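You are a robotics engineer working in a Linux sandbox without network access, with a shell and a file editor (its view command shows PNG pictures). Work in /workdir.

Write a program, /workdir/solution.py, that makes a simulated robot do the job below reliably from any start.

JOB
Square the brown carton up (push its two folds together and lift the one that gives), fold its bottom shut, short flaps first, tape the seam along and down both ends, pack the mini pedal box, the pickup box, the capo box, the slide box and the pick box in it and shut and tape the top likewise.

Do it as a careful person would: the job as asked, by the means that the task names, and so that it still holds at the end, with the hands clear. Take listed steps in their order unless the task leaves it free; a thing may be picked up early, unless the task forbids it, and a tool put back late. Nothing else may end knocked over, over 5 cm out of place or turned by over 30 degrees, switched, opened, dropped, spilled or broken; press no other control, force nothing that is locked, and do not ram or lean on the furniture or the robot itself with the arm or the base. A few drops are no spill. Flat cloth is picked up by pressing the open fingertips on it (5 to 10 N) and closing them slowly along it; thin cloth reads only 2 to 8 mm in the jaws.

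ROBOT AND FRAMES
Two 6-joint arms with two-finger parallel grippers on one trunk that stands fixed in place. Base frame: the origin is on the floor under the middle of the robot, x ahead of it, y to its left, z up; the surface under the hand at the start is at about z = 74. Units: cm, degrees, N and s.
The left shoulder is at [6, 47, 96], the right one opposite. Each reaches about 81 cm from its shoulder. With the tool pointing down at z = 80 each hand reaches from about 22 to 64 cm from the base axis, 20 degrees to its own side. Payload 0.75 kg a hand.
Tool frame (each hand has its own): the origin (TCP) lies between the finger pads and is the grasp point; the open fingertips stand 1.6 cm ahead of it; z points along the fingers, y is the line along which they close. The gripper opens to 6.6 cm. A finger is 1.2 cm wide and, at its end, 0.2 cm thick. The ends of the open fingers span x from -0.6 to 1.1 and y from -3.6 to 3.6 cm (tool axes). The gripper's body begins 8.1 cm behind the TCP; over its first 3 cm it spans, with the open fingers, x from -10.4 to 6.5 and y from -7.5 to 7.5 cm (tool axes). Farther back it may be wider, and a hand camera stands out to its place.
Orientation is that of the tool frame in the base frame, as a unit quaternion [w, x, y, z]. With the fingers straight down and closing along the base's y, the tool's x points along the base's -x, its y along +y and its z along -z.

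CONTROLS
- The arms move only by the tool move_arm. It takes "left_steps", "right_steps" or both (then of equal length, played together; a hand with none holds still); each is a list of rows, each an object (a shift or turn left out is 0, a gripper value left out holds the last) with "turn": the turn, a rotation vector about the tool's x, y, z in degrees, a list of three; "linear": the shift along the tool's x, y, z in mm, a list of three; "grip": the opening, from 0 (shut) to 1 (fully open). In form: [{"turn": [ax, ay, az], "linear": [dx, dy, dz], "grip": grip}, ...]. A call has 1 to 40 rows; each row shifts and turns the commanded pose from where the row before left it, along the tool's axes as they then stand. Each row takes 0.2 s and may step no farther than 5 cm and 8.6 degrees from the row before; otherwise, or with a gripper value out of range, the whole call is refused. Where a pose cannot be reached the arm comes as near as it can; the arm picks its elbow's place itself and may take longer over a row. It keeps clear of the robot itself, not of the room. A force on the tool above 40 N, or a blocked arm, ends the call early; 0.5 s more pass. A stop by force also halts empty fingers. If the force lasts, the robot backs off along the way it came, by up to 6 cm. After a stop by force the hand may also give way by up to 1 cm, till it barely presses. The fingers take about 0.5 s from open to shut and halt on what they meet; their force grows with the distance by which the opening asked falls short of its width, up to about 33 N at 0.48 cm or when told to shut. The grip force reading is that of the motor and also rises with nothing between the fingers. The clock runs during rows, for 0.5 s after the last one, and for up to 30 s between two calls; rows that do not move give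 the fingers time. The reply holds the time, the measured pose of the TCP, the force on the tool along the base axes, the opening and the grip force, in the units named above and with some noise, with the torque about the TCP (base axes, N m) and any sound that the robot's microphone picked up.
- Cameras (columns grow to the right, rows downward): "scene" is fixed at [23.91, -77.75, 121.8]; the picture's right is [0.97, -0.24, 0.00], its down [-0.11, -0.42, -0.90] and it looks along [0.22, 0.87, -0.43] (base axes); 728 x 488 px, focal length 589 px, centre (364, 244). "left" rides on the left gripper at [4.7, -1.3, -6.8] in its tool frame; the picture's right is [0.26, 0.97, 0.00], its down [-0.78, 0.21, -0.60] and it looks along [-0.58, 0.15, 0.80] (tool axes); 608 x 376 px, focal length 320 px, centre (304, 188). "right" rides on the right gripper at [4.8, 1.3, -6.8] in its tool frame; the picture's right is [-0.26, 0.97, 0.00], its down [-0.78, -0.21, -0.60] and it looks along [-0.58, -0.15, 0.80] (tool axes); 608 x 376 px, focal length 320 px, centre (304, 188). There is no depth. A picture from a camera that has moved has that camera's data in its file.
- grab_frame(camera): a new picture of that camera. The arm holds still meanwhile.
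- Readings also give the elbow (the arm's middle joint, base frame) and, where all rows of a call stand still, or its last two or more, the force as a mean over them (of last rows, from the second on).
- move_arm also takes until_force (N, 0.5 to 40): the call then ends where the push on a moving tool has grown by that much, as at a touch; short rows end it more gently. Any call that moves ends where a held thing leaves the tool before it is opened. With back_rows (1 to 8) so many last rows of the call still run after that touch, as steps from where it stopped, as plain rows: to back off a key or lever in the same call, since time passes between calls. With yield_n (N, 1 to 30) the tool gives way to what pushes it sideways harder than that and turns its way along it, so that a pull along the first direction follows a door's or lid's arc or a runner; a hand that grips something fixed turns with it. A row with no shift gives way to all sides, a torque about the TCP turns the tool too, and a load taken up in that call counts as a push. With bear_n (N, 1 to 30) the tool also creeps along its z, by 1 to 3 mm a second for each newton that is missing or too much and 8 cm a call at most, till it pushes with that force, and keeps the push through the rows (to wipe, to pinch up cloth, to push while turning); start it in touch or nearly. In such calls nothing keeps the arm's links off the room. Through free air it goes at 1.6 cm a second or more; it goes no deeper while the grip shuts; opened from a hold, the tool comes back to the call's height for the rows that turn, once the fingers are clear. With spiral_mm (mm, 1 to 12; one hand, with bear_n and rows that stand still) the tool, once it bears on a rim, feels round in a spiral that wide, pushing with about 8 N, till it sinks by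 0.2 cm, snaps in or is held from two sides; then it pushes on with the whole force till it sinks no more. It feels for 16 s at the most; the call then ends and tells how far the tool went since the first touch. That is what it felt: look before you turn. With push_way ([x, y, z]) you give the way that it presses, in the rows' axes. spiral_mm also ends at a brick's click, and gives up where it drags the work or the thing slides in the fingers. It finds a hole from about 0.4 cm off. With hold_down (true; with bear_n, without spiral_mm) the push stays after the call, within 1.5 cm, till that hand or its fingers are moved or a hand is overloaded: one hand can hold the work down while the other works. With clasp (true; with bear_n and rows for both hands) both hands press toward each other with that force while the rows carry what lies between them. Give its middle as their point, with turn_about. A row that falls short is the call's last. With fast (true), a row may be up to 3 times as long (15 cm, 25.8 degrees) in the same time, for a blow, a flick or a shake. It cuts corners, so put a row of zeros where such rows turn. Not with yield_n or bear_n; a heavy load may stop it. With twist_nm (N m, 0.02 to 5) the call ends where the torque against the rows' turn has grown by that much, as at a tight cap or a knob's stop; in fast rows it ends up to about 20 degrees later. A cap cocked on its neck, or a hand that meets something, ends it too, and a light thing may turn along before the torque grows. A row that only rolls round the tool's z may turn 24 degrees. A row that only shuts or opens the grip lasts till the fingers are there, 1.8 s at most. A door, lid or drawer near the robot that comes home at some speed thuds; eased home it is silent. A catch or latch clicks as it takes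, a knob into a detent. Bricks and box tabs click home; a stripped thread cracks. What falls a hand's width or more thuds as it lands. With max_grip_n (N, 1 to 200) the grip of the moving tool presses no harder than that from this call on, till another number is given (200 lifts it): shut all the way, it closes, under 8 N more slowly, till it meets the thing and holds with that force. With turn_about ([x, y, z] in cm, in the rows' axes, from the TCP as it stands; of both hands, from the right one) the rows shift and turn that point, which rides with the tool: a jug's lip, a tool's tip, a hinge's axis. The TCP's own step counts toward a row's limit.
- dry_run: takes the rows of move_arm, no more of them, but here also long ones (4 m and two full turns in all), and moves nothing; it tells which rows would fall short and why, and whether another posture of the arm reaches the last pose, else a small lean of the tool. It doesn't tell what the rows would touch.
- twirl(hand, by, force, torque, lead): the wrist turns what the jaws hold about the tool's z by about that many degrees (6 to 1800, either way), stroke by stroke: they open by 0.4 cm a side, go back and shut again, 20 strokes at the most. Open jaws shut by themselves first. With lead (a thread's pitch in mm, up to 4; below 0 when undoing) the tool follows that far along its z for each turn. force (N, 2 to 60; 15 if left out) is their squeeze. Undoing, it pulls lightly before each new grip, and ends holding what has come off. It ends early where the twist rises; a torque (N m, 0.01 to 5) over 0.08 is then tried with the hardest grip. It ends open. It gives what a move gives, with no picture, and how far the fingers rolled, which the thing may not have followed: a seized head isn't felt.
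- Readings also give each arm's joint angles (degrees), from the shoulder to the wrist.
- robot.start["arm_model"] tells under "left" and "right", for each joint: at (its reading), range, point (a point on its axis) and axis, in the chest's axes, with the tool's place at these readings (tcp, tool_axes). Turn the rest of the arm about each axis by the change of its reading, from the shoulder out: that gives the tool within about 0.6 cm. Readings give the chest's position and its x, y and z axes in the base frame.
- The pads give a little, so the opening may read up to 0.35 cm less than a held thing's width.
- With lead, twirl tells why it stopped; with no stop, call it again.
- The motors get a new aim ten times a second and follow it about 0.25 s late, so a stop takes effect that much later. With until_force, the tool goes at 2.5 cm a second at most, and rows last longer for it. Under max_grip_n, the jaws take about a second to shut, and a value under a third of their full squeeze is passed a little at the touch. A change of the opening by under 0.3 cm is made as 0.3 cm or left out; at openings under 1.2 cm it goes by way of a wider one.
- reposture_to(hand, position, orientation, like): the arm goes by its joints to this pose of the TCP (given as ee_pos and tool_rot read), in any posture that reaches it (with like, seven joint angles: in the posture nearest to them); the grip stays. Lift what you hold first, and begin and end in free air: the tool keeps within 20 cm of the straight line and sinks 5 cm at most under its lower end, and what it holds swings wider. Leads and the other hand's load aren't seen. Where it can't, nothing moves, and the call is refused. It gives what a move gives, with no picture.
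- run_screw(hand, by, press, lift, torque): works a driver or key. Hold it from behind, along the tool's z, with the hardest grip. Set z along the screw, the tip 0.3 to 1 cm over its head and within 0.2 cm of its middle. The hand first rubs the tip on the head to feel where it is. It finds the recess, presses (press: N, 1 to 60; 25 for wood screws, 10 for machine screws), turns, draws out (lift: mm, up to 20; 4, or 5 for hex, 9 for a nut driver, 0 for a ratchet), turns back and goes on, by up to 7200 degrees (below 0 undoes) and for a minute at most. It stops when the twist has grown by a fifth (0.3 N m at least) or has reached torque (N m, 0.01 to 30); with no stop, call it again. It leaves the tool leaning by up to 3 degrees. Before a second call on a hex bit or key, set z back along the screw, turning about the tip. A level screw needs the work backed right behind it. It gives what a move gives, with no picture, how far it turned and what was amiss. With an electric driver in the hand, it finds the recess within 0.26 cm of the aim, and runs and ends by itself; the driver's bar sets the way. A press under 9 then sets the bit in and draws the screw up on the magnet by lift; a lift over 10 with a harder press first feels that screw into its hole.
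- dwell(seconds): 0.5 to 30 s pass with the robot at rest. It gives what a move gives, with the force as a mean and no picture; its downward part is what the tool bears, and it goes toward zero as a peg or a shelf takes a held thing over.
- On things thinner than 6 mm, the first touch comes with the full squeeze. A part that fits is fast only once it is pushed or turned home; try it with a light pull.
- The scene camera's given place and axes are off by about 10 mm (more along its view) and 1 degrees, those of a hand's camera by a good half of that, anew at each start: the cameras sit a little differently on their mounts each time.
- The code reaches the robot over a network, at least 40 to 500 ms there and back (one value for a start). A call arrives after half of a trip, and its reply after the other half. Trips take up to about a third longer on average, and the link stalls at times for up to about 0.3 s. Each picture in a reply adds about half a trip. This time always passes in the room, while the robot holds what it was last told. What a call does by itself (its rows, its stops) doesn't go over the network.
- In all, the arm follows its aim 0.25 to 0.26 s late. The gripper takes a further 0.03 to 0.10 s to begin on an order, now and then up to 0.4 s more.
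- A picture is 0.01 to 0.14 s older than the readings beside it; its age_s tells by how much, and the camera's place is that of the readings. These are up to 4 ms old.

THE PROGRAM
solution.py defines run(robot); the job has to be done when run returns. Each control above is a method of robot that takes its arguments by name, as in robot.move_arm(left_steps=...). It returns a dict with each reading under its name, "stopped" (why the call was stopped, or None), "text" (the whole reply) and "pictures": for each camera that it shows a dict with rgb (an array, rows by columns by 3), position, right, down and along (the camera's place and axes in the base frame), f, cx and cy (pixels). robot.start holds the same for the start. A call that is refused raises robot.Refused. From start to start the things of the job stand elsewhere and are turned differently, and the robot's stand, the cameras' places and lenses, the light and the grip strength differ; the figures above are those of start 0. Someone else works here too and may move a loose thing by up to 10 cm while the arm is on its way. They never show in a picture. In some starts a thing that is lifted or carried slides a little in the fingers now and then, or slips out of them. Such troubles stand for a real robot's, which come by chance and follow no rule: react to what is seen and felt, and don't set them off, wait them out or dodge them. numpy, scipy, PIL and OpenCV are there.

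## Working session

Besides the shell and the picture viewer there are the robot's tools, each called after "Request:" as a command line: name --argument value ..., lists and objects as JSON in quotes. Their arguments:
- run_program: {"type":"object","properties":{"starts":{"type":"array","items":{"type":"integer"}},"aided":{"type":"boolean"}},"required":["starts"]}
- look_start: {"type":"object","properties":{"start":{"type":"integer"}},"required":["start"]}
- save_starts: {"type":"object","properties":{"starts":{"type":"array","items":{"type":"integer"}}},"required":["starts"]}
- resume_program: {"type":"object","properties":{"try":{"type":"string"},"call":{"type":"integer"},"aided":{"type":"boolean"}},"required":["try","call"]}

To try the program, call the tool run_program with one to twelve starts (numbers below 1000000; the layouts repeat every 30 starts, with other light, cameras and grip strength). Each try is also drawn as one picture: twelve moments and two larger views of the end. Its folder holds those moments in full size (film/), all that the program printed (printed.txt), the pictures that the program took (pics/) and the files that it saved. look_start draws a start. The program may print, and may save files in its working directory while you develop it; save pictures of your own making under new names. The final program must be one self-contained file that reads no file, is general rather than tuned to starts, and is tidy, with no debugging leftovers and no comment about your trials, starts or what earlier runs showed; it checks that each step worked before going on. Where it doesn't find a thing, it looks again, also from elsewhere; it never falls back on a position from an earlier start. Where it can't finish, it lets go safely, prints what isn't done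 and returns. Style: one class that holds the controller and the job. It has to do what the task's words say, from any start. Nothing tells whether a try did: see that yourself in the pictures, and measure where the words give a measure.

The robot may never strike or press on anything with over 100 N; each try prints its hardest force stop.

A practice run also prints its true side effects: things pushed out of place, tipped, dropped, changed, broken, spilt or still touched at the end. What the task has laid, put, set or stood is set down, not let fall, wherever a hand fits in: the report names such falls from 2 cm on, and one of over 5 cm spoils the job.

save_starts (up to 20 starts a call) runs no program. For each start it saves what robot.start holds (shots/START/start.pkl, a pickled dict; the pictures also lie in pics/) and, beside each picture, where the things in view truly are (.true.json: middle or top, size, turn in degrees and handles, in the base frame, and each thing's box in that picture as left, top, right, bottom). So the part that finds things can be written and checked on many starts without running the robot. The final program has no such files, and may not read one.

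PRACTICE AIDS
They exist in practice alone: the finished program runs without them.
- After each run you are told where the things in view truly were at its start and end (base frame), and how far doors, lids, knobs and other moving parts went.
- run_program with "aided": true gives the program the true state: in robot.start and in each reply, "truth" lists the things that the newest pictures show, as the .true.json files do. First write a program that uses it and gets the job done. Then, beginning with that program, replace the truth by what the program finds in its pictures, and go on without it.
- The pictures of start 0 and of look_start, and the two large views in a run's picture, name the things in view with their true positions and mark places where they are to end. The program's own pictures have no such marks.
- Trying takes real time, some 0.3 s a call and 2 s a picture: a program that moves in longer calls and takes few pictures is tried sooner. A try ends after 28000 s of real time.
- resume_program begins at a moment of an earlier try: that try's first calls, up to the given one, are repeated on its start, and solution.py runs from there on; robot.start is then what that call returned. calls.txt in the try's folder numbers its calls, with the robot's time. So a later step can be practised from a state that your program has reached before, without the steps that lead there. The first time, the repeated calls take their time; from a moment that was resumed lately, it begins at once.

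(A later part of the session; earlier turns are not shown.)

```bash
cd /workdir && cat src/e_look.py src/f_square.py
```

```text
    # ------------------------------------------------------------ looking

    def calibrate(self):
        """Surveys the table, and finds the errors of the arms' readings from what the pictures have in common."""
        shots = []
        for pair in SURVEY:
            self.travel({hand: vec(*q) for hand, q in zip(HANDS, pair)}, rest=1)
            shots += [self.picture(hand) for hand in HANDS]
        found = [features(shot) for shot in shots]
        for rough, blur in ((True, 20), (False, 2)):
            errors, points, counts = adjust_bundle(shots, self.errors, *feature_tracks(shots, found, rough), blur)
            for hand in HANDS:
                self.aim[hand] = self.aim[hand] + (errors[hand] - self.errors[hand])[:6]
            self.errors = errors
            for shot in shots:
                self.place_shot(shot)
        return shots, points

    def survey(self):
        """Finds everything on the table, searching outward from the middle of the area where it may be."""
        shots, points = self.calibrate()
        away, yaw = grid(np.arange(0, 1, 0.005), np.arange(-2, 2.1, 0.5))
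        self.table = SimpleNamespace(near=table_edge(shots, stand(15 + 20 * away, -15, TABLE, yaw)[:, 0], 90)[0],
                                     right=table_edge(shots, stand(45, 55 * away - 100, TABLE, 90 + yaw)[:, 0], 36)[1])
        self.leaflet = find_leaflet(shots, points)
        self.carton = lying_carton(stand(38, -16, TABLE, -90), 2)
        self.carton = self.search('the carton', partial(self.find_carton, reach=24, swing=32), self.carton.frame, shots)
        self.gun = stand(42, -55, GUN_MIDDLE, 0)
        self.look_at_gun(shots)
        middle = shift(46, 20, TABLE)
        with suppress(Trouble):
            self.tray = self.search('the tray', partial(find_tray, guess=middle), middle, shots, ('left',))
        for name, kind in BOXES.items():
            self.boxes[name] = middle @ shift(0, 0, TRAY_FLOOR - TABLE + kind.size[2] / 2)
            self.look_at_box(name, shots)

    def look_at(self, place, hands, span=40, slants=(25, 40), faces=None, unlike=()):
        """Pictures of a place, from poses near to where the hands are.

        `faces` gives for each hand the normal of a face that it is to see; `unlike` are pictures not to take again.
        """
        moves = {}
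        for hand in hands:
            def pose(bearing, slant, roll, reach, mount=self.mount[hand]):
                camera = shift(*place) @ lean(bearing, slant) @ turn('z', roll) @ turn('x', -7) @ shift(0, 0, -reach)
                return camera @ invert(mount)

            choices = grid(range(0, 360, 20), slants, range(0, 360, 30), (span, 1.2 * span))
            tools = pose(*choices)
            eyes = origin(tools @ self.mount[hand])
            cost = norm(inverse(hand, tools) - self.aim[hand]) / 200 + choices[3] / span
            cost += sum(np.maximum(1 - norm(eyes - origin(shot.camera)) / 20, 0) for shot in unlike)
            cost += 2 * (1 - unit(eyes - place) @ faces[hand]) if faces else 0
            moves[hand] = Move(pose, choices, (), OPEN, cost)
        poses = self.plan('look', moves)
        self.travel({hand: poses[hand]()[0] for hand in hands}, dict.fromkeys(hands, OPEN), rest=1)
        return [self.picture(hand) for hand in hands]

    def search(self, what, find, guess, shots=(), first=HANDS, **view):
        """What `find` makes of the pictures at hand, or of new ones: of a guessed place, and then of the whole table."""
        found = find(shots) if shots else None
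        shots, free = [], [hand for hand in HANDS if hand != self.holder]
        looks = [(origin(guess), [hand for hand in first if hand in free])] + [
            (place, [hand]) for place in (origin(guess), vec(38, -18, TABLE), vec(42, 12, TABLE), vec(42, -50, TABLE)) for hand in free]
        for place, hands in looks:
            if found is not None:
                break
            with suppress(NoRoom):
                shots = shots + self.look_at(place, hands, unlike=shots, **view)
                found = find(shots)
        if found is None:
            raise Trouble(f'{what} is not to be found')
        return found

    def carton_guesses(self, reach, swing):
        """What may have become of the carton, the likeliest first, with how far to search about each."""
        carton = self.carton
        yield carton, reach, swing
        shut = 90 in (carton.lower[0], carton.upper[0])
        if lying(carton) and not shut:
            for shear in (2, 30, 60, 90):
                yield lying_carton(ground_of(carton), shear), reach, swing
        x, y, _ = origin(carton.frame)
        ends = dict(upper=[0] * 4, lower=[90] * 4) if shut and not self.packed else dict(upper=carton.upper, lower=carton.lower)
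        yield new_carton(stand(x, y, ON_BOTTOM if shut else ON_FLAPS, 0), **ends), 20, 90
        yield changed(lying_carton(stand(x, y, TABLE, -90), 90), **ends), 20, 90
        if shut and not self.packed:
            yield new_carton(stand(x, y, ON_FLAPS, -30), upper=[90] * 4), 20, 90

    def find_carton(self, shots, reach=12, swing=24):
        around = self.around('carton', *self.packed)
        for guess, *extent in self.carton_guesses(reach, swing):
            carton = fit_carton(shots, guess, around, *extent)
            self.note('carton', carton, shots)
            if likeness(shots, carton_solid(carton), around) > 0.2:
                return carton
        return None

    def look_at_carton(self):
        self.place_carton(self.search('the carton', self.find_carton, self.carton.frame))

    def place_carton(self, carton):
        """Takes note of the carton's new state; the packed boxes have gone along with it."""
        for name in self.packed:
            self.boxes[name] = carton.frame @ invert(self.carton.frame) @ self.boxes[name]
        self.carton = carton

    def check_carton(self, shots):
        """Sees that pictures from close by agree with the carton's place, unless a good look has just settled that doubt."""
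        doubted, self.doubted = self.doubted, None
        if doubted is not None and norm(origin(doubted) - origin(self.carton.frame)) < 0.7:
            return
        shots = [halved(shot) for shot in shots]
        around = self.around('carton') + (moved(self.tool(self.holder), self.load.solid) if self.load else [])
        pivot = origin(ground_of(self.carton) if lying(self.carton) else self.carton.frame)
        steps = [vec(0, 0, 0)] + likely_shifts(shots, carton_solid(self.carton), around, pivot, 11, 8)
        found = [fit_walls(shots, self.carton, around, step) for step in steps]
        borne, shown = np.array([agreement(shots, carton_solid(carton), around) for carton in found]).T
        away = np.array([norm(origin(carton.frame) - origin(self.carton.frame)) > 1.3 for carton in found])
        self.note('check', borne, shown, away * 1)
        if shown[0] > 150 and (borne * ~away).max() < max(0.1 * shown[0], 0.7 * (borne * away).max()):
            self.doubted = self.carton.frame
            raise Trouble('the carton seems to have moved')

    def look_at_tape(self, end):
        """Sees whether the tape runs up one end, along the seam and down the other end.

        Glare can hide the tape; so each further pass of the gun excuses one place that still looks bare.
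        """
        shots = []
        for _ in range(3):
            along, up = self.carton.frame[:3, 0], vec(0, 0, 1)
            shots += self.look_at(origin(self.carton.frame) + 3 * up, HANDS, slants=(30, 42, 54), unlike=shots,
                                  faces={'left': unit(up - along), 'right': unit(up + along)})
            self.place_carton(self.search('the carton', self.find_carton, self.carton.frame, shots))
            cells = taped_cells(shots, self.carton)
            self.note('cells', ''.join('. #'[int(cell) + 1] for cell in cells) + '|')
            if cells.min() > 0:
                break
        self.carton = self.with_flaps((0, 2), 90 if (cells[2:-2] > 0).sum() > 3 else 53)
        if (cells < 0).sum() < self.passes:
            self.taped.add(end)
            self.passes = 0

    def look_at_gun(self, shots=()):
        def find(shots):
            return find_gun(shots, self.gun, 45, self.around('gun', 'handle'))

        self.gun = self.search('the tape gun', find, self.gun, shots, ('right',), span=36, slants=(10, 25))
        self.note('gun')

    def look_at_held_gun(self):
        """Shows the gun to the left camera, to find how it sits in the fingers."""
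        def show(x, y, z, bearing, pitch):
            return stand(x, y, z, bearing) @ turn('y', pitch) @ invert(self.gun_in_hand)

        choices = grid((38, 44), (-30, -38), (103, 110), (0, 20, 40), (10, 30))
        show = self.plan('show the tape gun', {'right': Move(show, choices, (), 2.2, choices[2] / 20 - choices[1] / 40)})['right']
        self.travel({'right': show()[0]}, rest=1)
        gun, shots = self.tool('right') @ self.gun_in_hand, [self.picture('right')]
        for _ in range(3):
            shots += self.look_at(origin(gun @ shift(4)), ('left',), 32, (25, 40, 55), {'left': gun[:3, :3] @ vec(0, 0.6, 0.8)}, shots)
            grip = find_grip(shots, self.tool('right'))
            if grip is not None:
                self.carry_gun(invert(grip))
                self.note('grip', shots)
                return
        raise Trouble('the tape gun does not sit well in the fingers')

    def find_box(self, shots, name, reach):
        """A box within reach of where it was: on the tray, on the table or in the carton."""
        around, height = self.around(name, 'tray'), BOXES[name].size[2] / 2
        frame = find_box(shots, name, self.boxes[name], reach, around)
        if frame is None and reach:
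            frame = find_box(shots, name, shift(0, 0, TRAY_FLOOR + height - self.boxes[name][2, 3]) @ self.boxes[name], reach, around)
        if frame is None:
            return None
        drop = np.arange(0, frame[2, 3] + 1 - TABLE, 0.02)
        under = self.around(name, *[other for other in BOXES if name not in self.packed or other not in self.packed])
        floor = frame[2, 3] + 0.6 - drop[np.argmax(distance(origin(shift(0, 0, 0.6 - drop) @ frame), under) < 0)]
        return fit_level(shots, box_solid(name), shift(0, 0, floor + height - frame[2, 3]) @ frame, around)

    def look_at_box(self, name, shots=()):
        first = ('left' if self.boxes[name][1, 3] > -8 else 'right',)
        self.boxes[name] = self.search(f'the {name}', partial(self.find_box, name=name, reach=55), self.boxes[name],
                                       shots, first, span=34, slants=(0, 12, 25))
        self.note('box', name)

    def check_box(self, name, shots):
        """Finds a box exactly in pictures from close by, or sees at least that its colour is where it should be."""
        frame = self.find_box(shots, name, 0)
        self.note('close', name, frame)
        if frame is not None:
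            self.boxes[name] = frame
        elif not shows_colour(shots, BOXES[name].colour, moved(self.boxes[name], box_solid(name))[0]):
            raise Trouble(f'the {name} seems to have moved')

    # ------------------------------------------------------------ squaring the carton up

    @staticmethod
    def stop_pose(ground, bearing, slant, roll, gap=0, up=0):
        """The left hand with its shut fingertips on the table, as a stop for the left fold."""
        tips = lean(bearing, slant) @ turn('z', roll)
        corners = apply(tips, TIP_CORNERS)
        return ground @ shift(-HALF_LENGTH - gap - corners[..., 0].max(-1), 0, up - corners[..., 2].min(-1)) @ tips @ TIPS

    def squaring_place(self):
        """Where the flat carton is to lie, so that the left hand finds room between it and the boxes."""
        yaw = np.clip(yaw_of(ground_of(self.carton)), -94, -84)

        def stop(x, y, bearing, roll, gap):
            return self.stop_pose(stand(x, y, TABLE, yaw), bearing, 42, roll, gap)

        x, y, bearing, _ = choices = grid(range(27, 44, 2), np.arange(-31, -7, 1.5), (-14, 0, 14), (-90, 90))
        room = self.room_for(stand(x, y, TABLE, yaw), outline([block(shift(8, 0, 1), 38, 26, 0)]), 'carton', 'gun', 'handle')
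        cost = np.hypot(x - 38, y + 11) / 20 + (bearing / 35) ** 2 + np.maximum(2 - room[:, None], 0)
        move = Move(stop, choices, (vec(2),), 0, cost)
        found = self.plan('square the carton up', {'left': move}, skip=('carton', 'table'), mind_other=False)['left']
        return stand(found.args[0][0], found.args[1][0], TABLE, yaw)

    def make_room(self):
        """Drags the gun aside if it is in the way of the flat carton, or of the right hand at its fold."""
        goal, flat = self.squaring_place(), carton_solid(lying_carton(np.eye(4), 2))
        swept = moved(glide(ground_of(self.carton), goal, ramp(0.2, 1)), flat) + moved(goal, [block(shift(29, 0, 3), 8, 8, 6)])
        guns = shift(0, -np.arange(0, 25.0))[:, None] @ self.gun
        room = distance(apply(guns, outline(GUN_HEAD + GUN_HANDLE)), swept).min((1, 2))
        away = np.argmax(np.minimum(room, 2.5) - np.arange(len(room)) / 1000)
        if away > 1:
            self.drag_gun(guns[away, 0])

    def slide_carton(self, goal, at=10, loops=2, radius=2):
        """Presses two fingertips on the flat carton and draws it over the table."""
        start = ground_of(self.carton)

        def press(bearing, slant, roll, share, up):
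            swirl = shift(radius * sin(360 * loops * share), radius * (cos(360 * loops * share) - 1) / 2)
            tips = glide(start, goal, share) @ swirl @ shift(at, 0, 1.2 + 0.6 * sin(slant) + up)
            return tips @ lean(bearing, slant) @ turn('z', roll) @ TIPS

        _, slant, _ = choices = grid(range(0, 360, 30), (0, 7), (0, 180))
        move = Move(press, choices, (vec(0, 0, 0.5, 1, 1), vec(6, 0, 0, 0, 6)), OPEN, slant / 40)
        (hand, press), = self.plan('slide the carton', *[{hand: move} for hand in HANDS], skip=('carton',), touch=('table',)).items()
        self.park(OTHER[hand])
        self.begin({hand: press}, OPEN, 0, 6)
        self.follow({hand: press(0, vec(1, 0.2))})
        self.follow({hand: press(ramp(0, 1, count=32), 0.2)}, rest=1, bear_n=8)
        self.note('slid')
        self.follow({hand: press(1, 6)}, step=2.5, free=True)
        self.carton = lying_carton(goal, 2)

    def lies_well(self):
        off = step_between(ground_of(self.carton), self.squaring_place())
        return self.carton.shear >= AJAR or norm(off[:2]) < 2.2 and abs(off[5]) < 4

    def plan_squaring(self, ground, first):
        """The left hand as a stop, and the right one with the edge of its outer finger at the right fold."""
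        opening = 5.5

        def lifter(aside, roll, shear, gap=0, up=0):
            edge = shift(HALF_LENGTH + 2 * HALF_WIDTH * cos(shear) + gap, aside, CARD + 2 * HALF_WIDTH * sin(shear) + up)
            return ground @ edge @ lean(180, 16) @ shift(-opening / 2) @ turn('z', roll) @ TIPS

        bearing, slant, roll = stops = grid(range(-21, 36, 7), (40, 44), np.r_[-114:-65:6, 66:115:6])
        corners = apply(lean(bearing, slant) @ turn('z', roll), TIP_CORNERS)[:, 0]
        lead = corners[np.arange(len(corners)), corners[..., 0].argmax(-1), 2] - corners[..., 2].min(-1)
        lifters, shears = grid((-1, 0, 1), (-90, 90)), vec(first, first, 50, 83, 93, 93, 105, 135)
        course = vec(1.5, 1, -0.6, 0, 2, 5, 12, 14), vec(6, 0, 0, 0, 0, 6, 12, 16)
        moves = {'left': Move(partial(self.stop_pose, ground), stops, course, 0,
                              np.abs(bearing) / 40 - slant / 20 + 8 * np.abs(lead - 0.45)[:, None]),
                 'right': Move(lifter, lifters, (shears, np.r_[1, [0] * 7], np.r_[6, [0] * 7]), opening, np.abs(lifters[0]) / 4)}
        poses = self.plan('square the carton up', moves, touch=('table', 'carton'), carton=carton_solid(lying_carton(ground, shears)))
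        self.travel({'left': poses['left'](1.5, 6)[0], 'right': poses['right'](first, 1.5, 6)[0]}, {'left': 0, 'right': opening}, rest=1)
        self.check_carton([self.picture(hand) for hand in HANDS])
        return poses['left'], poses['right']

    def open_folds(self, ground, stop, lifter):
        """Pushes the two folds together and lifts the right one, and tells whether the carton gave.

        It gives only to the very edges of the fingertips, set level with its creases; so the right
        hand first feels for the table, and each further squeeze is made at another height.
        """
        def edge(hand, pose, *place):
            return origin(invert(ground) @ self.tool(hand) @ invert(pose[0]) @ ground @ shift(*place))

        def fold():
            return edge('right', lifter(0), HALF_LENGTH + 2 * HALF_WIDTH, 0, CARD)

        def span():
            return norm(fold() - edge('left', stop(0, 0), -HALF_LENGTH, 0, CARD))

        flat, level = CARD + 2 * HALF_WIDTH * sin(2), (-0.05, -0.25, 0.1)[self.squeezes % 3]
        self.squeezes += 1
        self.follow({'left': stop(vec(1.5, 1.1), vec(1.8, 0.8)), 'right': lifter(2, vec(1.5, 1.1), vec(1, 0))}, rest=1, free=True)
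        self.follow({'left': stop(0.7, -0.4), 'right': lifter(2, 1.1, -flat - 0.4)}, step=0.3, rest=1)
        up = level = level + np.clip(fold()[2], -0.3, 0.3)
        for left, right, above in ((0.7, vec(1.1, 1, 0.7), vec(0.6, 0.2, 0)), (0.1, 0.2, 0)):
            self.follow({'left': stop(left, -0.4), 'right': lifter(2, right, up + above)}, step=0.25, rest=1)
            up -= fold()[2] - flat - level
        self.follow({'left': stop(-0.6, -0.4), 'right': lifter(2, -0.6, up)}, step=0.3, rest=1)
        shut, shears = span(), ramp(2, 29, count=8)
        self.note('squeezed', level, up, shut, self.reading['right_finger_force'])
        # Till it gives, the carton tilts as a whole, and so the squeeze grows on the way up.
        self.follow({'right': lifter(shears, ramp(-0.6, -0.1, count=8), up)}, step=0.8, rest=1)
        for gap in np.arange(-0.5, -2.6, -0.5):
            self.follow({'right': lifter(29, gap, up)}, step=0.3, rest=1)
            push = self.reading['right_finger_force']
            self.note('squeezed', gap, span(), push)
            gave = span() < shut - 0.65 - push / 30
            if gave and push > 0.8:
                return True
            if gave or push > 10:
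                break
        if not gave:
            self.follow({'right': lifter(shears[::-1], ramp(0.6, 0, 1, count=4), up)}, step=1.5)
        return False

    def raise_walls(self):
        """Opens the carton, and carries its right fold so far over that the walls stay upright."""
        def carry_fold(*shears, **options):
            self.follow({'right': lifter(ramp(*shears, count=12), 0, -0.4)}, bear_n=8, hold_down=True, **options)

        ground, first = ground_of(self.carton), self.carton.shear
        stop, lifter = self.plan_squaring(ground, first)
        if first >= AJAR:
            self.follow({'left': stop(vec(1.5, 1, -0.4), vec(1.5, -0.3, -0.3)), 'right': lifter(first, vec(1.5, 1, -0.5), -0.6)})
        elif self.open_folds(ground, stop, lifter):
            first = 33
        else:
            raise Trouble('the folds did not give')
        self.follow({'left': stop(-0.2, -0.3), 'right': lifter(ramp(first, 83, count=14), 0, -0.4)})
        carry_fold(83, 83)
        self.note('upright', self.reading['right_finger_force'])
        # The carton may slide till its walls are past the vertical, so the stop leaves by stages.
        self.follow({'left': stop(2, 0)})
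        carry_fold(83, 93)
        self.follow({'left': stop(vec(3, 5, 12, 14), vec(1, 6, 12, 16))}, step=2.5, free=True)
        self.note('left gone')
        if self.behind('right') > 2:
            raise Trouble('the fold has slipped from the finger')
        carry_fold(93, 137)
        self.note('over')
        self.wait(10)
        self.follow({'right': lifter(ramp(137, 84, count=12), 0, -0.4)}, step=1.5, bear_n=6)
        self.note('back')
        self.follow({'right': lifter(84, vec(0.8, 2, 3), vec(0.5, 2, 8))}, step=2, free=True)
        self.carton = lying_carton(ground, 82)

    def square_up(self):
        if self.lies_well():
            self.raise_walls()
        else:
            self.make_room()
            self.slide_carton(self.squaring_place())
```

```bash
cd /workdir && cat src/g_carton.py src/y_job.py src/z_run.py
```

```text
    # ------------------------------------------------------------ standing it up and closing it

    def room_for(self, frames, points, *skip):
        """How far a thing, given by points in its frame, keeps from the rest along each of its paths."""
        return distance(apply(frames, points), self.around('table', *skip)).min((-1, -2))

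    def footing(self, frames, flaps=0):
        """How well the carton stands along each of these paths, with its upper flaps at an angle."""
        shape = new_carton(np.eye(4), upper=[flaps] * 4, lower=[90 * (frames[0, 0, 2, 3] < ON_FLAPS - 4)] * 4)
        corners = apply(frames, outline([block(np.eye(4), 23, 17, 0)], 30))
        return np.minimum(self.room_for(frames, outline(carton_solid(shape), 6), 'carton', *self.packed) - 1,
                          corners[..., 0].min((1, 2)) - self.table.near + 3)

    @staticmethod
    def handiness(frames):
        """How well the left hand reaches the flaps of the carton at each of these places."""
        return (73.5 - norm((origin(frames) - SHOULDER['left'])[:, -1, :2])) / 2

    def taping_room(self, frames):
        """The room for the right arm and the gun along the seam of the carton at each of these places."""
        gun_in_hand = invert(gun_grip(GUN_DROOP))
        tools, head = seam_tools(frames[:, -1:], gun_in_hand, *SEAM), outline(moved(gun_in_hand, GUN_HEAD), 6)
        return np.minimum.reduce([slack('right', tools), distance(apply(tools, head), PLATFORM).min((1, 2)) + 1.5,
                                  self.room_for(tools, head, 'carton', 'platform', 'gun', 'handle', *self.packed)])

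    def homing_room(self, frames):
        """The room that the packed carton, at each of these places, leaves for putting the gun back."""
        if not self.packed:
            return np.full(len(frames), AMPLE)
        points = apply(self.gun_home, outline(GUN_HEAD + GUN_HANDLE))
        return distance(apply(invert(frames[:, -1]), points), [block(np.eye(4), 23, 17, 30)]).min(-1) - 1

    def best_place(self, paths, wish, margins, cost=0.0):
        """Which of the carton's paths best keeps the margins and ends near the wished x, y and yaw."""
        x, y, yaw = paths[:, -1, 0, 3], paths[:, -1, 1, 3], yaw_of(paths[:, -1])
        cost, best = np.ravel(cost) + np.hypot(x - wish[0], (y - wish[1]) / 1.5) + np.abs(yaw - wish[2]) / 5, (-np.inf,)
        for batch in np.array_split(np.argsort(cost), 30):
            if 15 - cost[batch[0]] > best[0]:
                room = np.minimum.reduce([margin(paths[batch]) for margin in (self.footing, *margins)])
                best = max(best, *zip(10 * np.minimum(room, 1.5) - cost[batch], batch))
        return best[1]

    def choose_place(self, height, wish, *margins):
        x, y, yaw = grid(range(-9, 9), np.arange(-13.5, 8, 1.5), range(-30, 16, 5))
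        places = stand(wish[0] + x, wish[1] + y, height, wish[2] + yaw)
        return places[self.best_place(places, wish, margins), 0]

    def closing_place(self, height):
        """Where both hands reach the flaps, and the gun has room along the seam."""
        return self.choose_place(height, TAPING, self.taping_room, self.handiness, self.homing_room)

    def stand_up(self, goal):
        """Takes the lying carton by its uppermost near flap, and stands it on its other end."""
        start, carton = self.carton.frame, self.carton
        heading, points = yaw_of(start), outline(carton_solid(changed(carton, frame=np.eye(4))))

        def carried(half_turns, lift, share):
            tilt, moving = 90 * np.clip(1.1 - share / 0.6, 0, 1), np.clip((share - 0.1) / 0.8, 0, 1)
            height = (goal[2, 3] - TABLE) * cos(tilt) + (start[2, 3] - TABLE) * sin(tilt)
            x, y = (start[k, 3] + (goal[k, 3] - start[k, 3]) * moving for k in (0, 1))
            yaw = heading + (yaw_of(goal) + 180 * half_turns - heading) * np.clip((share - 0.2) / 0.7, 0, 1)
            return stand(x, y, TABLE + height + lift * np.minimum(1, 10 * np.minimum(share, 1 - share)), yaw) @ turn('x', tilt)

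        def pinch(half_turns, lift, along, skew, pitch, roll, share, back=0):
            flap = flap_frame(changed(carton, frame=carried(half_turns, lift, share)), 2, -pitch * np.clip(1 - 4 * share, 0, 1))
            return flap @ shift(along, 0, FLAP - 2.3) @ turn('y', 180 + skew) @ turn('z', roll) @ shift(0, 0, -back)

        choices = grid((-1, 0, 1), (3, 10), (-5, 0, 5), range(-50, 51, 20), (0, 7, 14), (0, 180))
        half_turns, lift, along, skew, pitch, _ = choices
        shares = np.linspace(0, 1, 11)
        tight = np.clip(1.5 - self.room_for(carried(half_turns, lift, shares[1:-1]), points, 'carton'), 0, 9)[:, None]
        cost = 2 * tight + lift / 30 + np.abs(along) / 8 + np.abs(skew) / 100 + pitch / 14 + np.abs(half_turns) / 5
        move = Move(pinch, choices, (np.r_[0, shares, 1], np.r_[7, 0 * shares, 7]), 4, cost)
        self.park('left')
        pinch = self.plan('stand the carton up', {'right': move}, skip=('carton',))['right']
        self.begin({'right': pinch}, 4, 0, 7)
        self.take_hold('right', pinch(0), CARD, 'the flap')
        self.carton = changed(carton, frame=goal)
        self.follow({'right': pinch(np.linspace(0, 1, 41))}, step=1.8, rest=2)
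        self.note('stood', self.width('right'))
        self.grip(right=4)
        self.follow({'right': pinch(1, 8)}, step=2, free=True)

    @staticmethod
    def clasp_moves(way, place, tilts, rolls):
        """Both hands' ways to clasp the carton's ends at a place on them, and to take it along a way.

        The way gives the carton's frames for shares of it. Only fingertips that meet the card
        squarely hold on it, so the hands tilt as little as they can.
        """
        def clasp(end, first, last, roll, share, gap=0, up=0):
            tilt = first + (last - first) * share
            tips = shift(0, *place) @ turn('z', end) @ shift(HALF_LENGTH + CARD + 0.6 * sin(tilt) + gap)
            return shift(0, 0, up) @ way(share) @ tips @ lean(180, 90 - tilt) @ turn('z', roll * cos(end)) @ TIPS

        first, last, _ = choices = grid(tilts, tilts, rolls)
        shares = np.linspace(0, 1, 13)
        course = np.r_[0, shares, 1], np.r_[2.5, 0 * shares, 2.5], np.r_[5, 0 * shares, 5]
        cost = (first + last) / 100 + 2 * (np.maximum(first, last) > 5)
        return {hand: Move(partial(clasp, end), choices, course, 5.8, cost) for hand, end in zip(HANDS, (180, 0))}

    def clasp_carton(self, purpose, way, moves, force):
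        def squeezed(shares):
            return {hand: pressed(hand, tools, push * way(shares)[..., :3, 0])
                    for (hand, tools), push in zip(at(poses, shares).items(), (force, -force))}

        poses = self.plan(purpose, moves, skip=('carton', *self.packed))
        self.begin(poses, 5.8, 0, 2.5, 5)
        self.follow(at(poses, 0, vec(2.5, 0.5)), step=1.5)
        self.follow(squeezed(vec(0)), step=0.5, rest=1)
        self.note('clasped')
        self.follow(squeezed(np.linspace(0, 0.5, 16)), step=1.5)
        self.note('half')
        self.follow(squeezed(np.linspace(0.5, 1, 16)), step=1.5, rest=1)
        self.note('carried')
        self.follow(at(poses, 1, vec(0.5, 2.5, 2.5), vec(0, 0, 5)), free=True)

    def shunt_carton(self, wish, *margins):
        """Slides the standing carton toward a wished place.

        Slanting fingertips slip sideways on card; so it goes lengthwise, turns on the spot and goes lengthwise again.
        """
        start = self.carton.frame

        def way(first, turned, second, share):
            a, b, c = (np.clip(3 * share - k, 0, 1) for k in range(3))
            return start @ shift(first * a) @ turn('z', turned * b) @ shift(second * c)

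        first, _, second = choices = grid(range(-10, 11, 2), range(-72, 73, 4), range(-10, 11, 2))
        best = self.best_place(way(*choices, vec(1, 1.5, 2, 3) / 3), wish, margins, (np.abs(first) + np.abs(second)) / 6)
        way = partial(way, *[column[best, 0] for column in choices])
        self.clasp_carton('move the carton', way, self.clasp_moves(way, (0, 2.5), (0, 3, 25, 35, 45, 55, 62), (0, 180)), 7)
        self.place_carton(changed(self.carton, frame=way(1.0)))

    def tip_over(self):
        """Lays the carton on its far wall."""
        start = self.carton.frame

        def way(ground, share):
            tilt = np.interp(share, (0.1, 0.9), (0, 90))
            height = (ON_FLAPS - TABLE) * cos(tilt) + (HALF_WIDTH + CARD) * sin(tilt) + np.interp(share, (0, 0.1, 0.9, 1), (0, 2, 2, 0))
            return glide(start @ shift(0, 0, TABLE - start[2, 3]), ground, tilt / 90) @ shift(0, 0, height) @ turn('x', -tilt)

        def moves(ground):
            return self.clasp_moves(partial(way, ground), (-4, 0), (0, 3), range(-60, 1, 15))

        ground = max(stand(38, vec(-14, -17, -20, -23), TABLE, -90),
                     key=lambda ground: self.weigh(moves(ground), skip=('carton',)).score + ground[1, 3] / 20)
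        self.clasp_carton('tip the carton over', partial(way, ground), moves(ground), 10)
        self.carton = changed(lying_carton(ground, 90), lower=[90] * 4)

    def turn_over(self):
        """Does what is next to bring the taped end down: lining the carton up, tipping it, or standing it up."""
        if lying(self.carton):
            self.stand_up(self.packing_place())
        else:
            try:
                self.tip_over()
            except NoRoom:
                self.shunt_carton(TIPPING, lambda paths: 3 - np.abs(yaw_of(paths[:, -1]) - TIPPING[2]) / 4)

    def flap_tip(self, k, angle, reach, out, up, along=0):
        """A level frame where fingertips meet an upper flap's outer face, with x toward that face.

        While the flap is steep, they meet its edge with their tapered sides.
        """
        carton = changed(self.carton, shear=90)
        tip = origin(flap_frame(carton, k, angle) @ shift(along * (1 - k // 2 * 2), -0.4, reach))
        early = (FLAP - reach) * np.maximum(0.3 * cos(angle) - sin(angle), 0)
        return stand(tip[..., 0], tip[..., 1], tip[..., 2] + up, yaw_of(wall_frame(carton, k)) + 90) @ shift(-early - out)

    def with_flaps(self, walls, angles):
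        """The carton with some of its upper flaps at an angle, or going through several."""
        return changed(self.carton, upper=[angles if k in walls else a for k, a in enumerate(self.carton.upper)])

    def fold_short_flaps(self):
        """Pushes both short flaps in together, and so far down that they come to rest about level."""
        first = min(self.carton.upper[1::2])

        def push(k, tilt, slant, more, roll, angle, out=0, up=0):
            tip = self.flap_tip(k, angle, np.interp(angle, (60, 120, 150), (6, 4.5, 3.5)), out, up)
            return tip @ turn('x', tilt) @ lean(0, slant + more * np.interp(angle, (90, 135), (1, 0))) @ turn('z', roll) @ TIPS

        tilt, slant, more, roll = choices = grid((-18, -9, 0, 9, 18), (3, 8, 13, 17, 22), (0, 18), (-90, 0, 90, 180))
        # Leaning farther, the finger's tapered side would meet the crease.
        cost = 9 * (slant > np.select([roll == 0, roll == 180], [22, 17], 13)) + np.abs(tilt) / 40 + slant / 60
        course = np.maximum(vec(0, 0, 0, 50, 95, 142), first), vec(2.5, 2.5, 0, 0, 0, 0), vec(6, 0, 0, 0, 0, 0)
        moves = {hand: Move(partial(push, k), choices, course, 0, cost) for hand, k in zip(HANDS, (3, 1))}
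        poses = self.plan('fold the short flaps', moves, touch=('carton',), skip=self.packed,
                          carton=carton_solid(self.with_flaps((1, 3), course[0])))
        self.begin(poses, 0, first, 2.5, 6)
        self.follow(at(poses, first, vec(2.5, 0)), step=1.5)
        self.follow(at(poses, ramp(first, 165, count=20)), step=1)
        self.wait(10)
        self.note('shorts')
        self.follow(at(poses, ramp(165, 60, count=7)), step=1.5)
        self.follow(at(poses, 60, 2, 6), step=2.5, free=True)
        self.carton = changed(self.with_flaps((1, 3), 84), shear=90)

    def fold_long_flaps(self):
        """Pushes both long flaps shut together, and holds them till their creases have set."""
        first = min(self.carton.upper[::2])

        def push(k, along, bearing, slant, roll, angle, out=0, up=0):
            return self.flap_tip(k, angle, 6.2, out, up, along) @ lean(bearing, slant) @ turn('z', roll) @ TIPS

        bearing, slant, roll = choices = grid(range(-140, 141, 20), (12, 22, 32, 44, 54), (-90, 0, 90, 180))
        course = np.maximum(vec(0, 0, 0, 45, 90), first), vec(1.2, 1.2, 0, 0, 0), vec(5, 0, 0, 0, 0)
        cost = np.abs(bearing) / 300 + np.maximum(15 - slant * cos(bearing), 0) / 15 + (roll % 180) / 300
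        variants = [{hand: Move(partial(push, k, along), choices, course, 0, cost - along / 40) for hand, k in zip(HANDS, (2, 0))}
                    for along in (0, -4, -7.5)]
        poses = self.plan('fold the long flaps', *variants, touch=('carton',), skip=self.packed,
                          carton=carton_solid(self.with_flaps((0, 2), course[0])))
        self.begin(poses, 0, first, 1.2, 5)
        self.follow(at(poses, first, vec(1.2, 0)), step=1.5)
        # The long flaps wedge on the corners of the short ones, which give way only slowly.
        for angle in range(int(first) + 15, 66, 8):
            self.follow(at(poses, angle), step=0.8, rest=1)
            for _ in range(5):
                if sum(self.behind(hand) for hand in HANDS) < 2.4:
                    break
                self.wait(2)
            self.note('half', angle)
        self.follow({hand: join(poses[hand](ramp(66, 88)), pressed(hand, tools, vec(0, 0, -13))) for hand, tools in at(poses, 92).items()}, step=1)
        self.wait(10)
        self.note('bent')
        self.follow(at(poses, ramp(88, 35)), step=1.5)
        self.follow(at(poses, 35, 1, 5), step=2.5, free=True)
        self.carton = self.with_flaps((0, 2), 53)

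    # ------------------------------------------------------------ the job

    def withdraw(self):
        """Puts back or lets go what a hand holds, and takes both hands clear."""
        for hand in reversed(HANDS):
            with suppress(Trouble):
                if hand == self.holder and not self.load:
                    self.grip(**{hand: min(self.width(hand) + 2.5, OPEN)})
                self.back_off(hand)
        with suppress(Trouble):
            if self.load:
                self.load.put_back()
        with suppress(Trouble):
            self.park(*HANDS)

    def within_reach(self, action):
        """Works on the carton's upper end; where there is no room for that, moves the carton instead."""
        try:
            action()
        except NoRoom:
            self.withdraw()
            self.shunt_carton(TAPING, self.taping_room, self.handiness)

    def sealing(self, end):
        return [(f'fold the short {end} flaps', lambda: min(self.carton.upper[1::2]) > 74,
                 partial(self.within_reach, self.fold_short_flaps), self.look_at_carton),
                (f'fold the long {end} flaps', lambda: min(self.carton.upper[::2]) > 42,
                 partial(self.within_reach, self.fold_long_flaps), self.look_at_carton),
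                (f'tape the {end}', lambda: end in self.taped, partial(self.within_reach, self.tape), partial(self.look_at_tape, end))]

    def steps(self):
        """For each step of the job: its aim, whether that is reached, what to do for it, and how to see the outcome."""
        return [('square the carton up', lambda: self.carton.shear > 72, self.square_up, self.look_at_carton),
                ('stand the carton up', lambda: not lying(self.carton),
                 lambda: self.stand_up(self.closing_place(ON_FLAPS)), self.look_at_carton),
                *self.sealing('bottom'),
                ('turn the carton over', lambda: self.carton.lower[0] == 90 and not lying(self.carton), self.turn_over, self.look_at_carton),
                *[(f'pack the {name}', lambda name=name: name in self.packed, partial(self.pack, name), partial(self.look_at_box, name))
                  for name in BOXES],
                ('raise the long flap again', lambda: self.carton.upper[0] > -12,
                 lambda: self.work_flap(self.closing_place(ON_BOTTOM), 46, 0, 3), self.look_at_carton),
                *self.sealing('top'),
                ('put the tape gun back', self.gun_is_home, lambda: self.drag_gun(self.gun_home), self.look_at_gun)]

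    def attempt(self, aim, reached, action, look):
        """Acts and looks in turn, till the aim is reached."""
        for _ in range(TRIES):
            if reached():
                return
            looks = [look]
            try:
                action()
            except Trouble as trouble:
                print(f'While trying to {aim}: {trouble}.')
                self.withdraw()
                looks = dict.fromkeys([self.look_at_carton, look])
            for each in looks:
                each()
        if not reached():
            raise Trouble(f'{TRIES} tries to {aim} were in vain')

    def do_job(self):
        steps = self.steps()
        try:
            self.survey()
            while steps:
                self.attempt(*steps[0])
                steps.pop(0)
            print('The carton is packed and taped shut.')
        except Trouble as trouble:
            print(f'Giving up, as {trouble}. Not done:', '; '.join(step[0] for step in steps))
        self.withdraw()


def run(robot):
    CartonPacker(robot).do_job()
```

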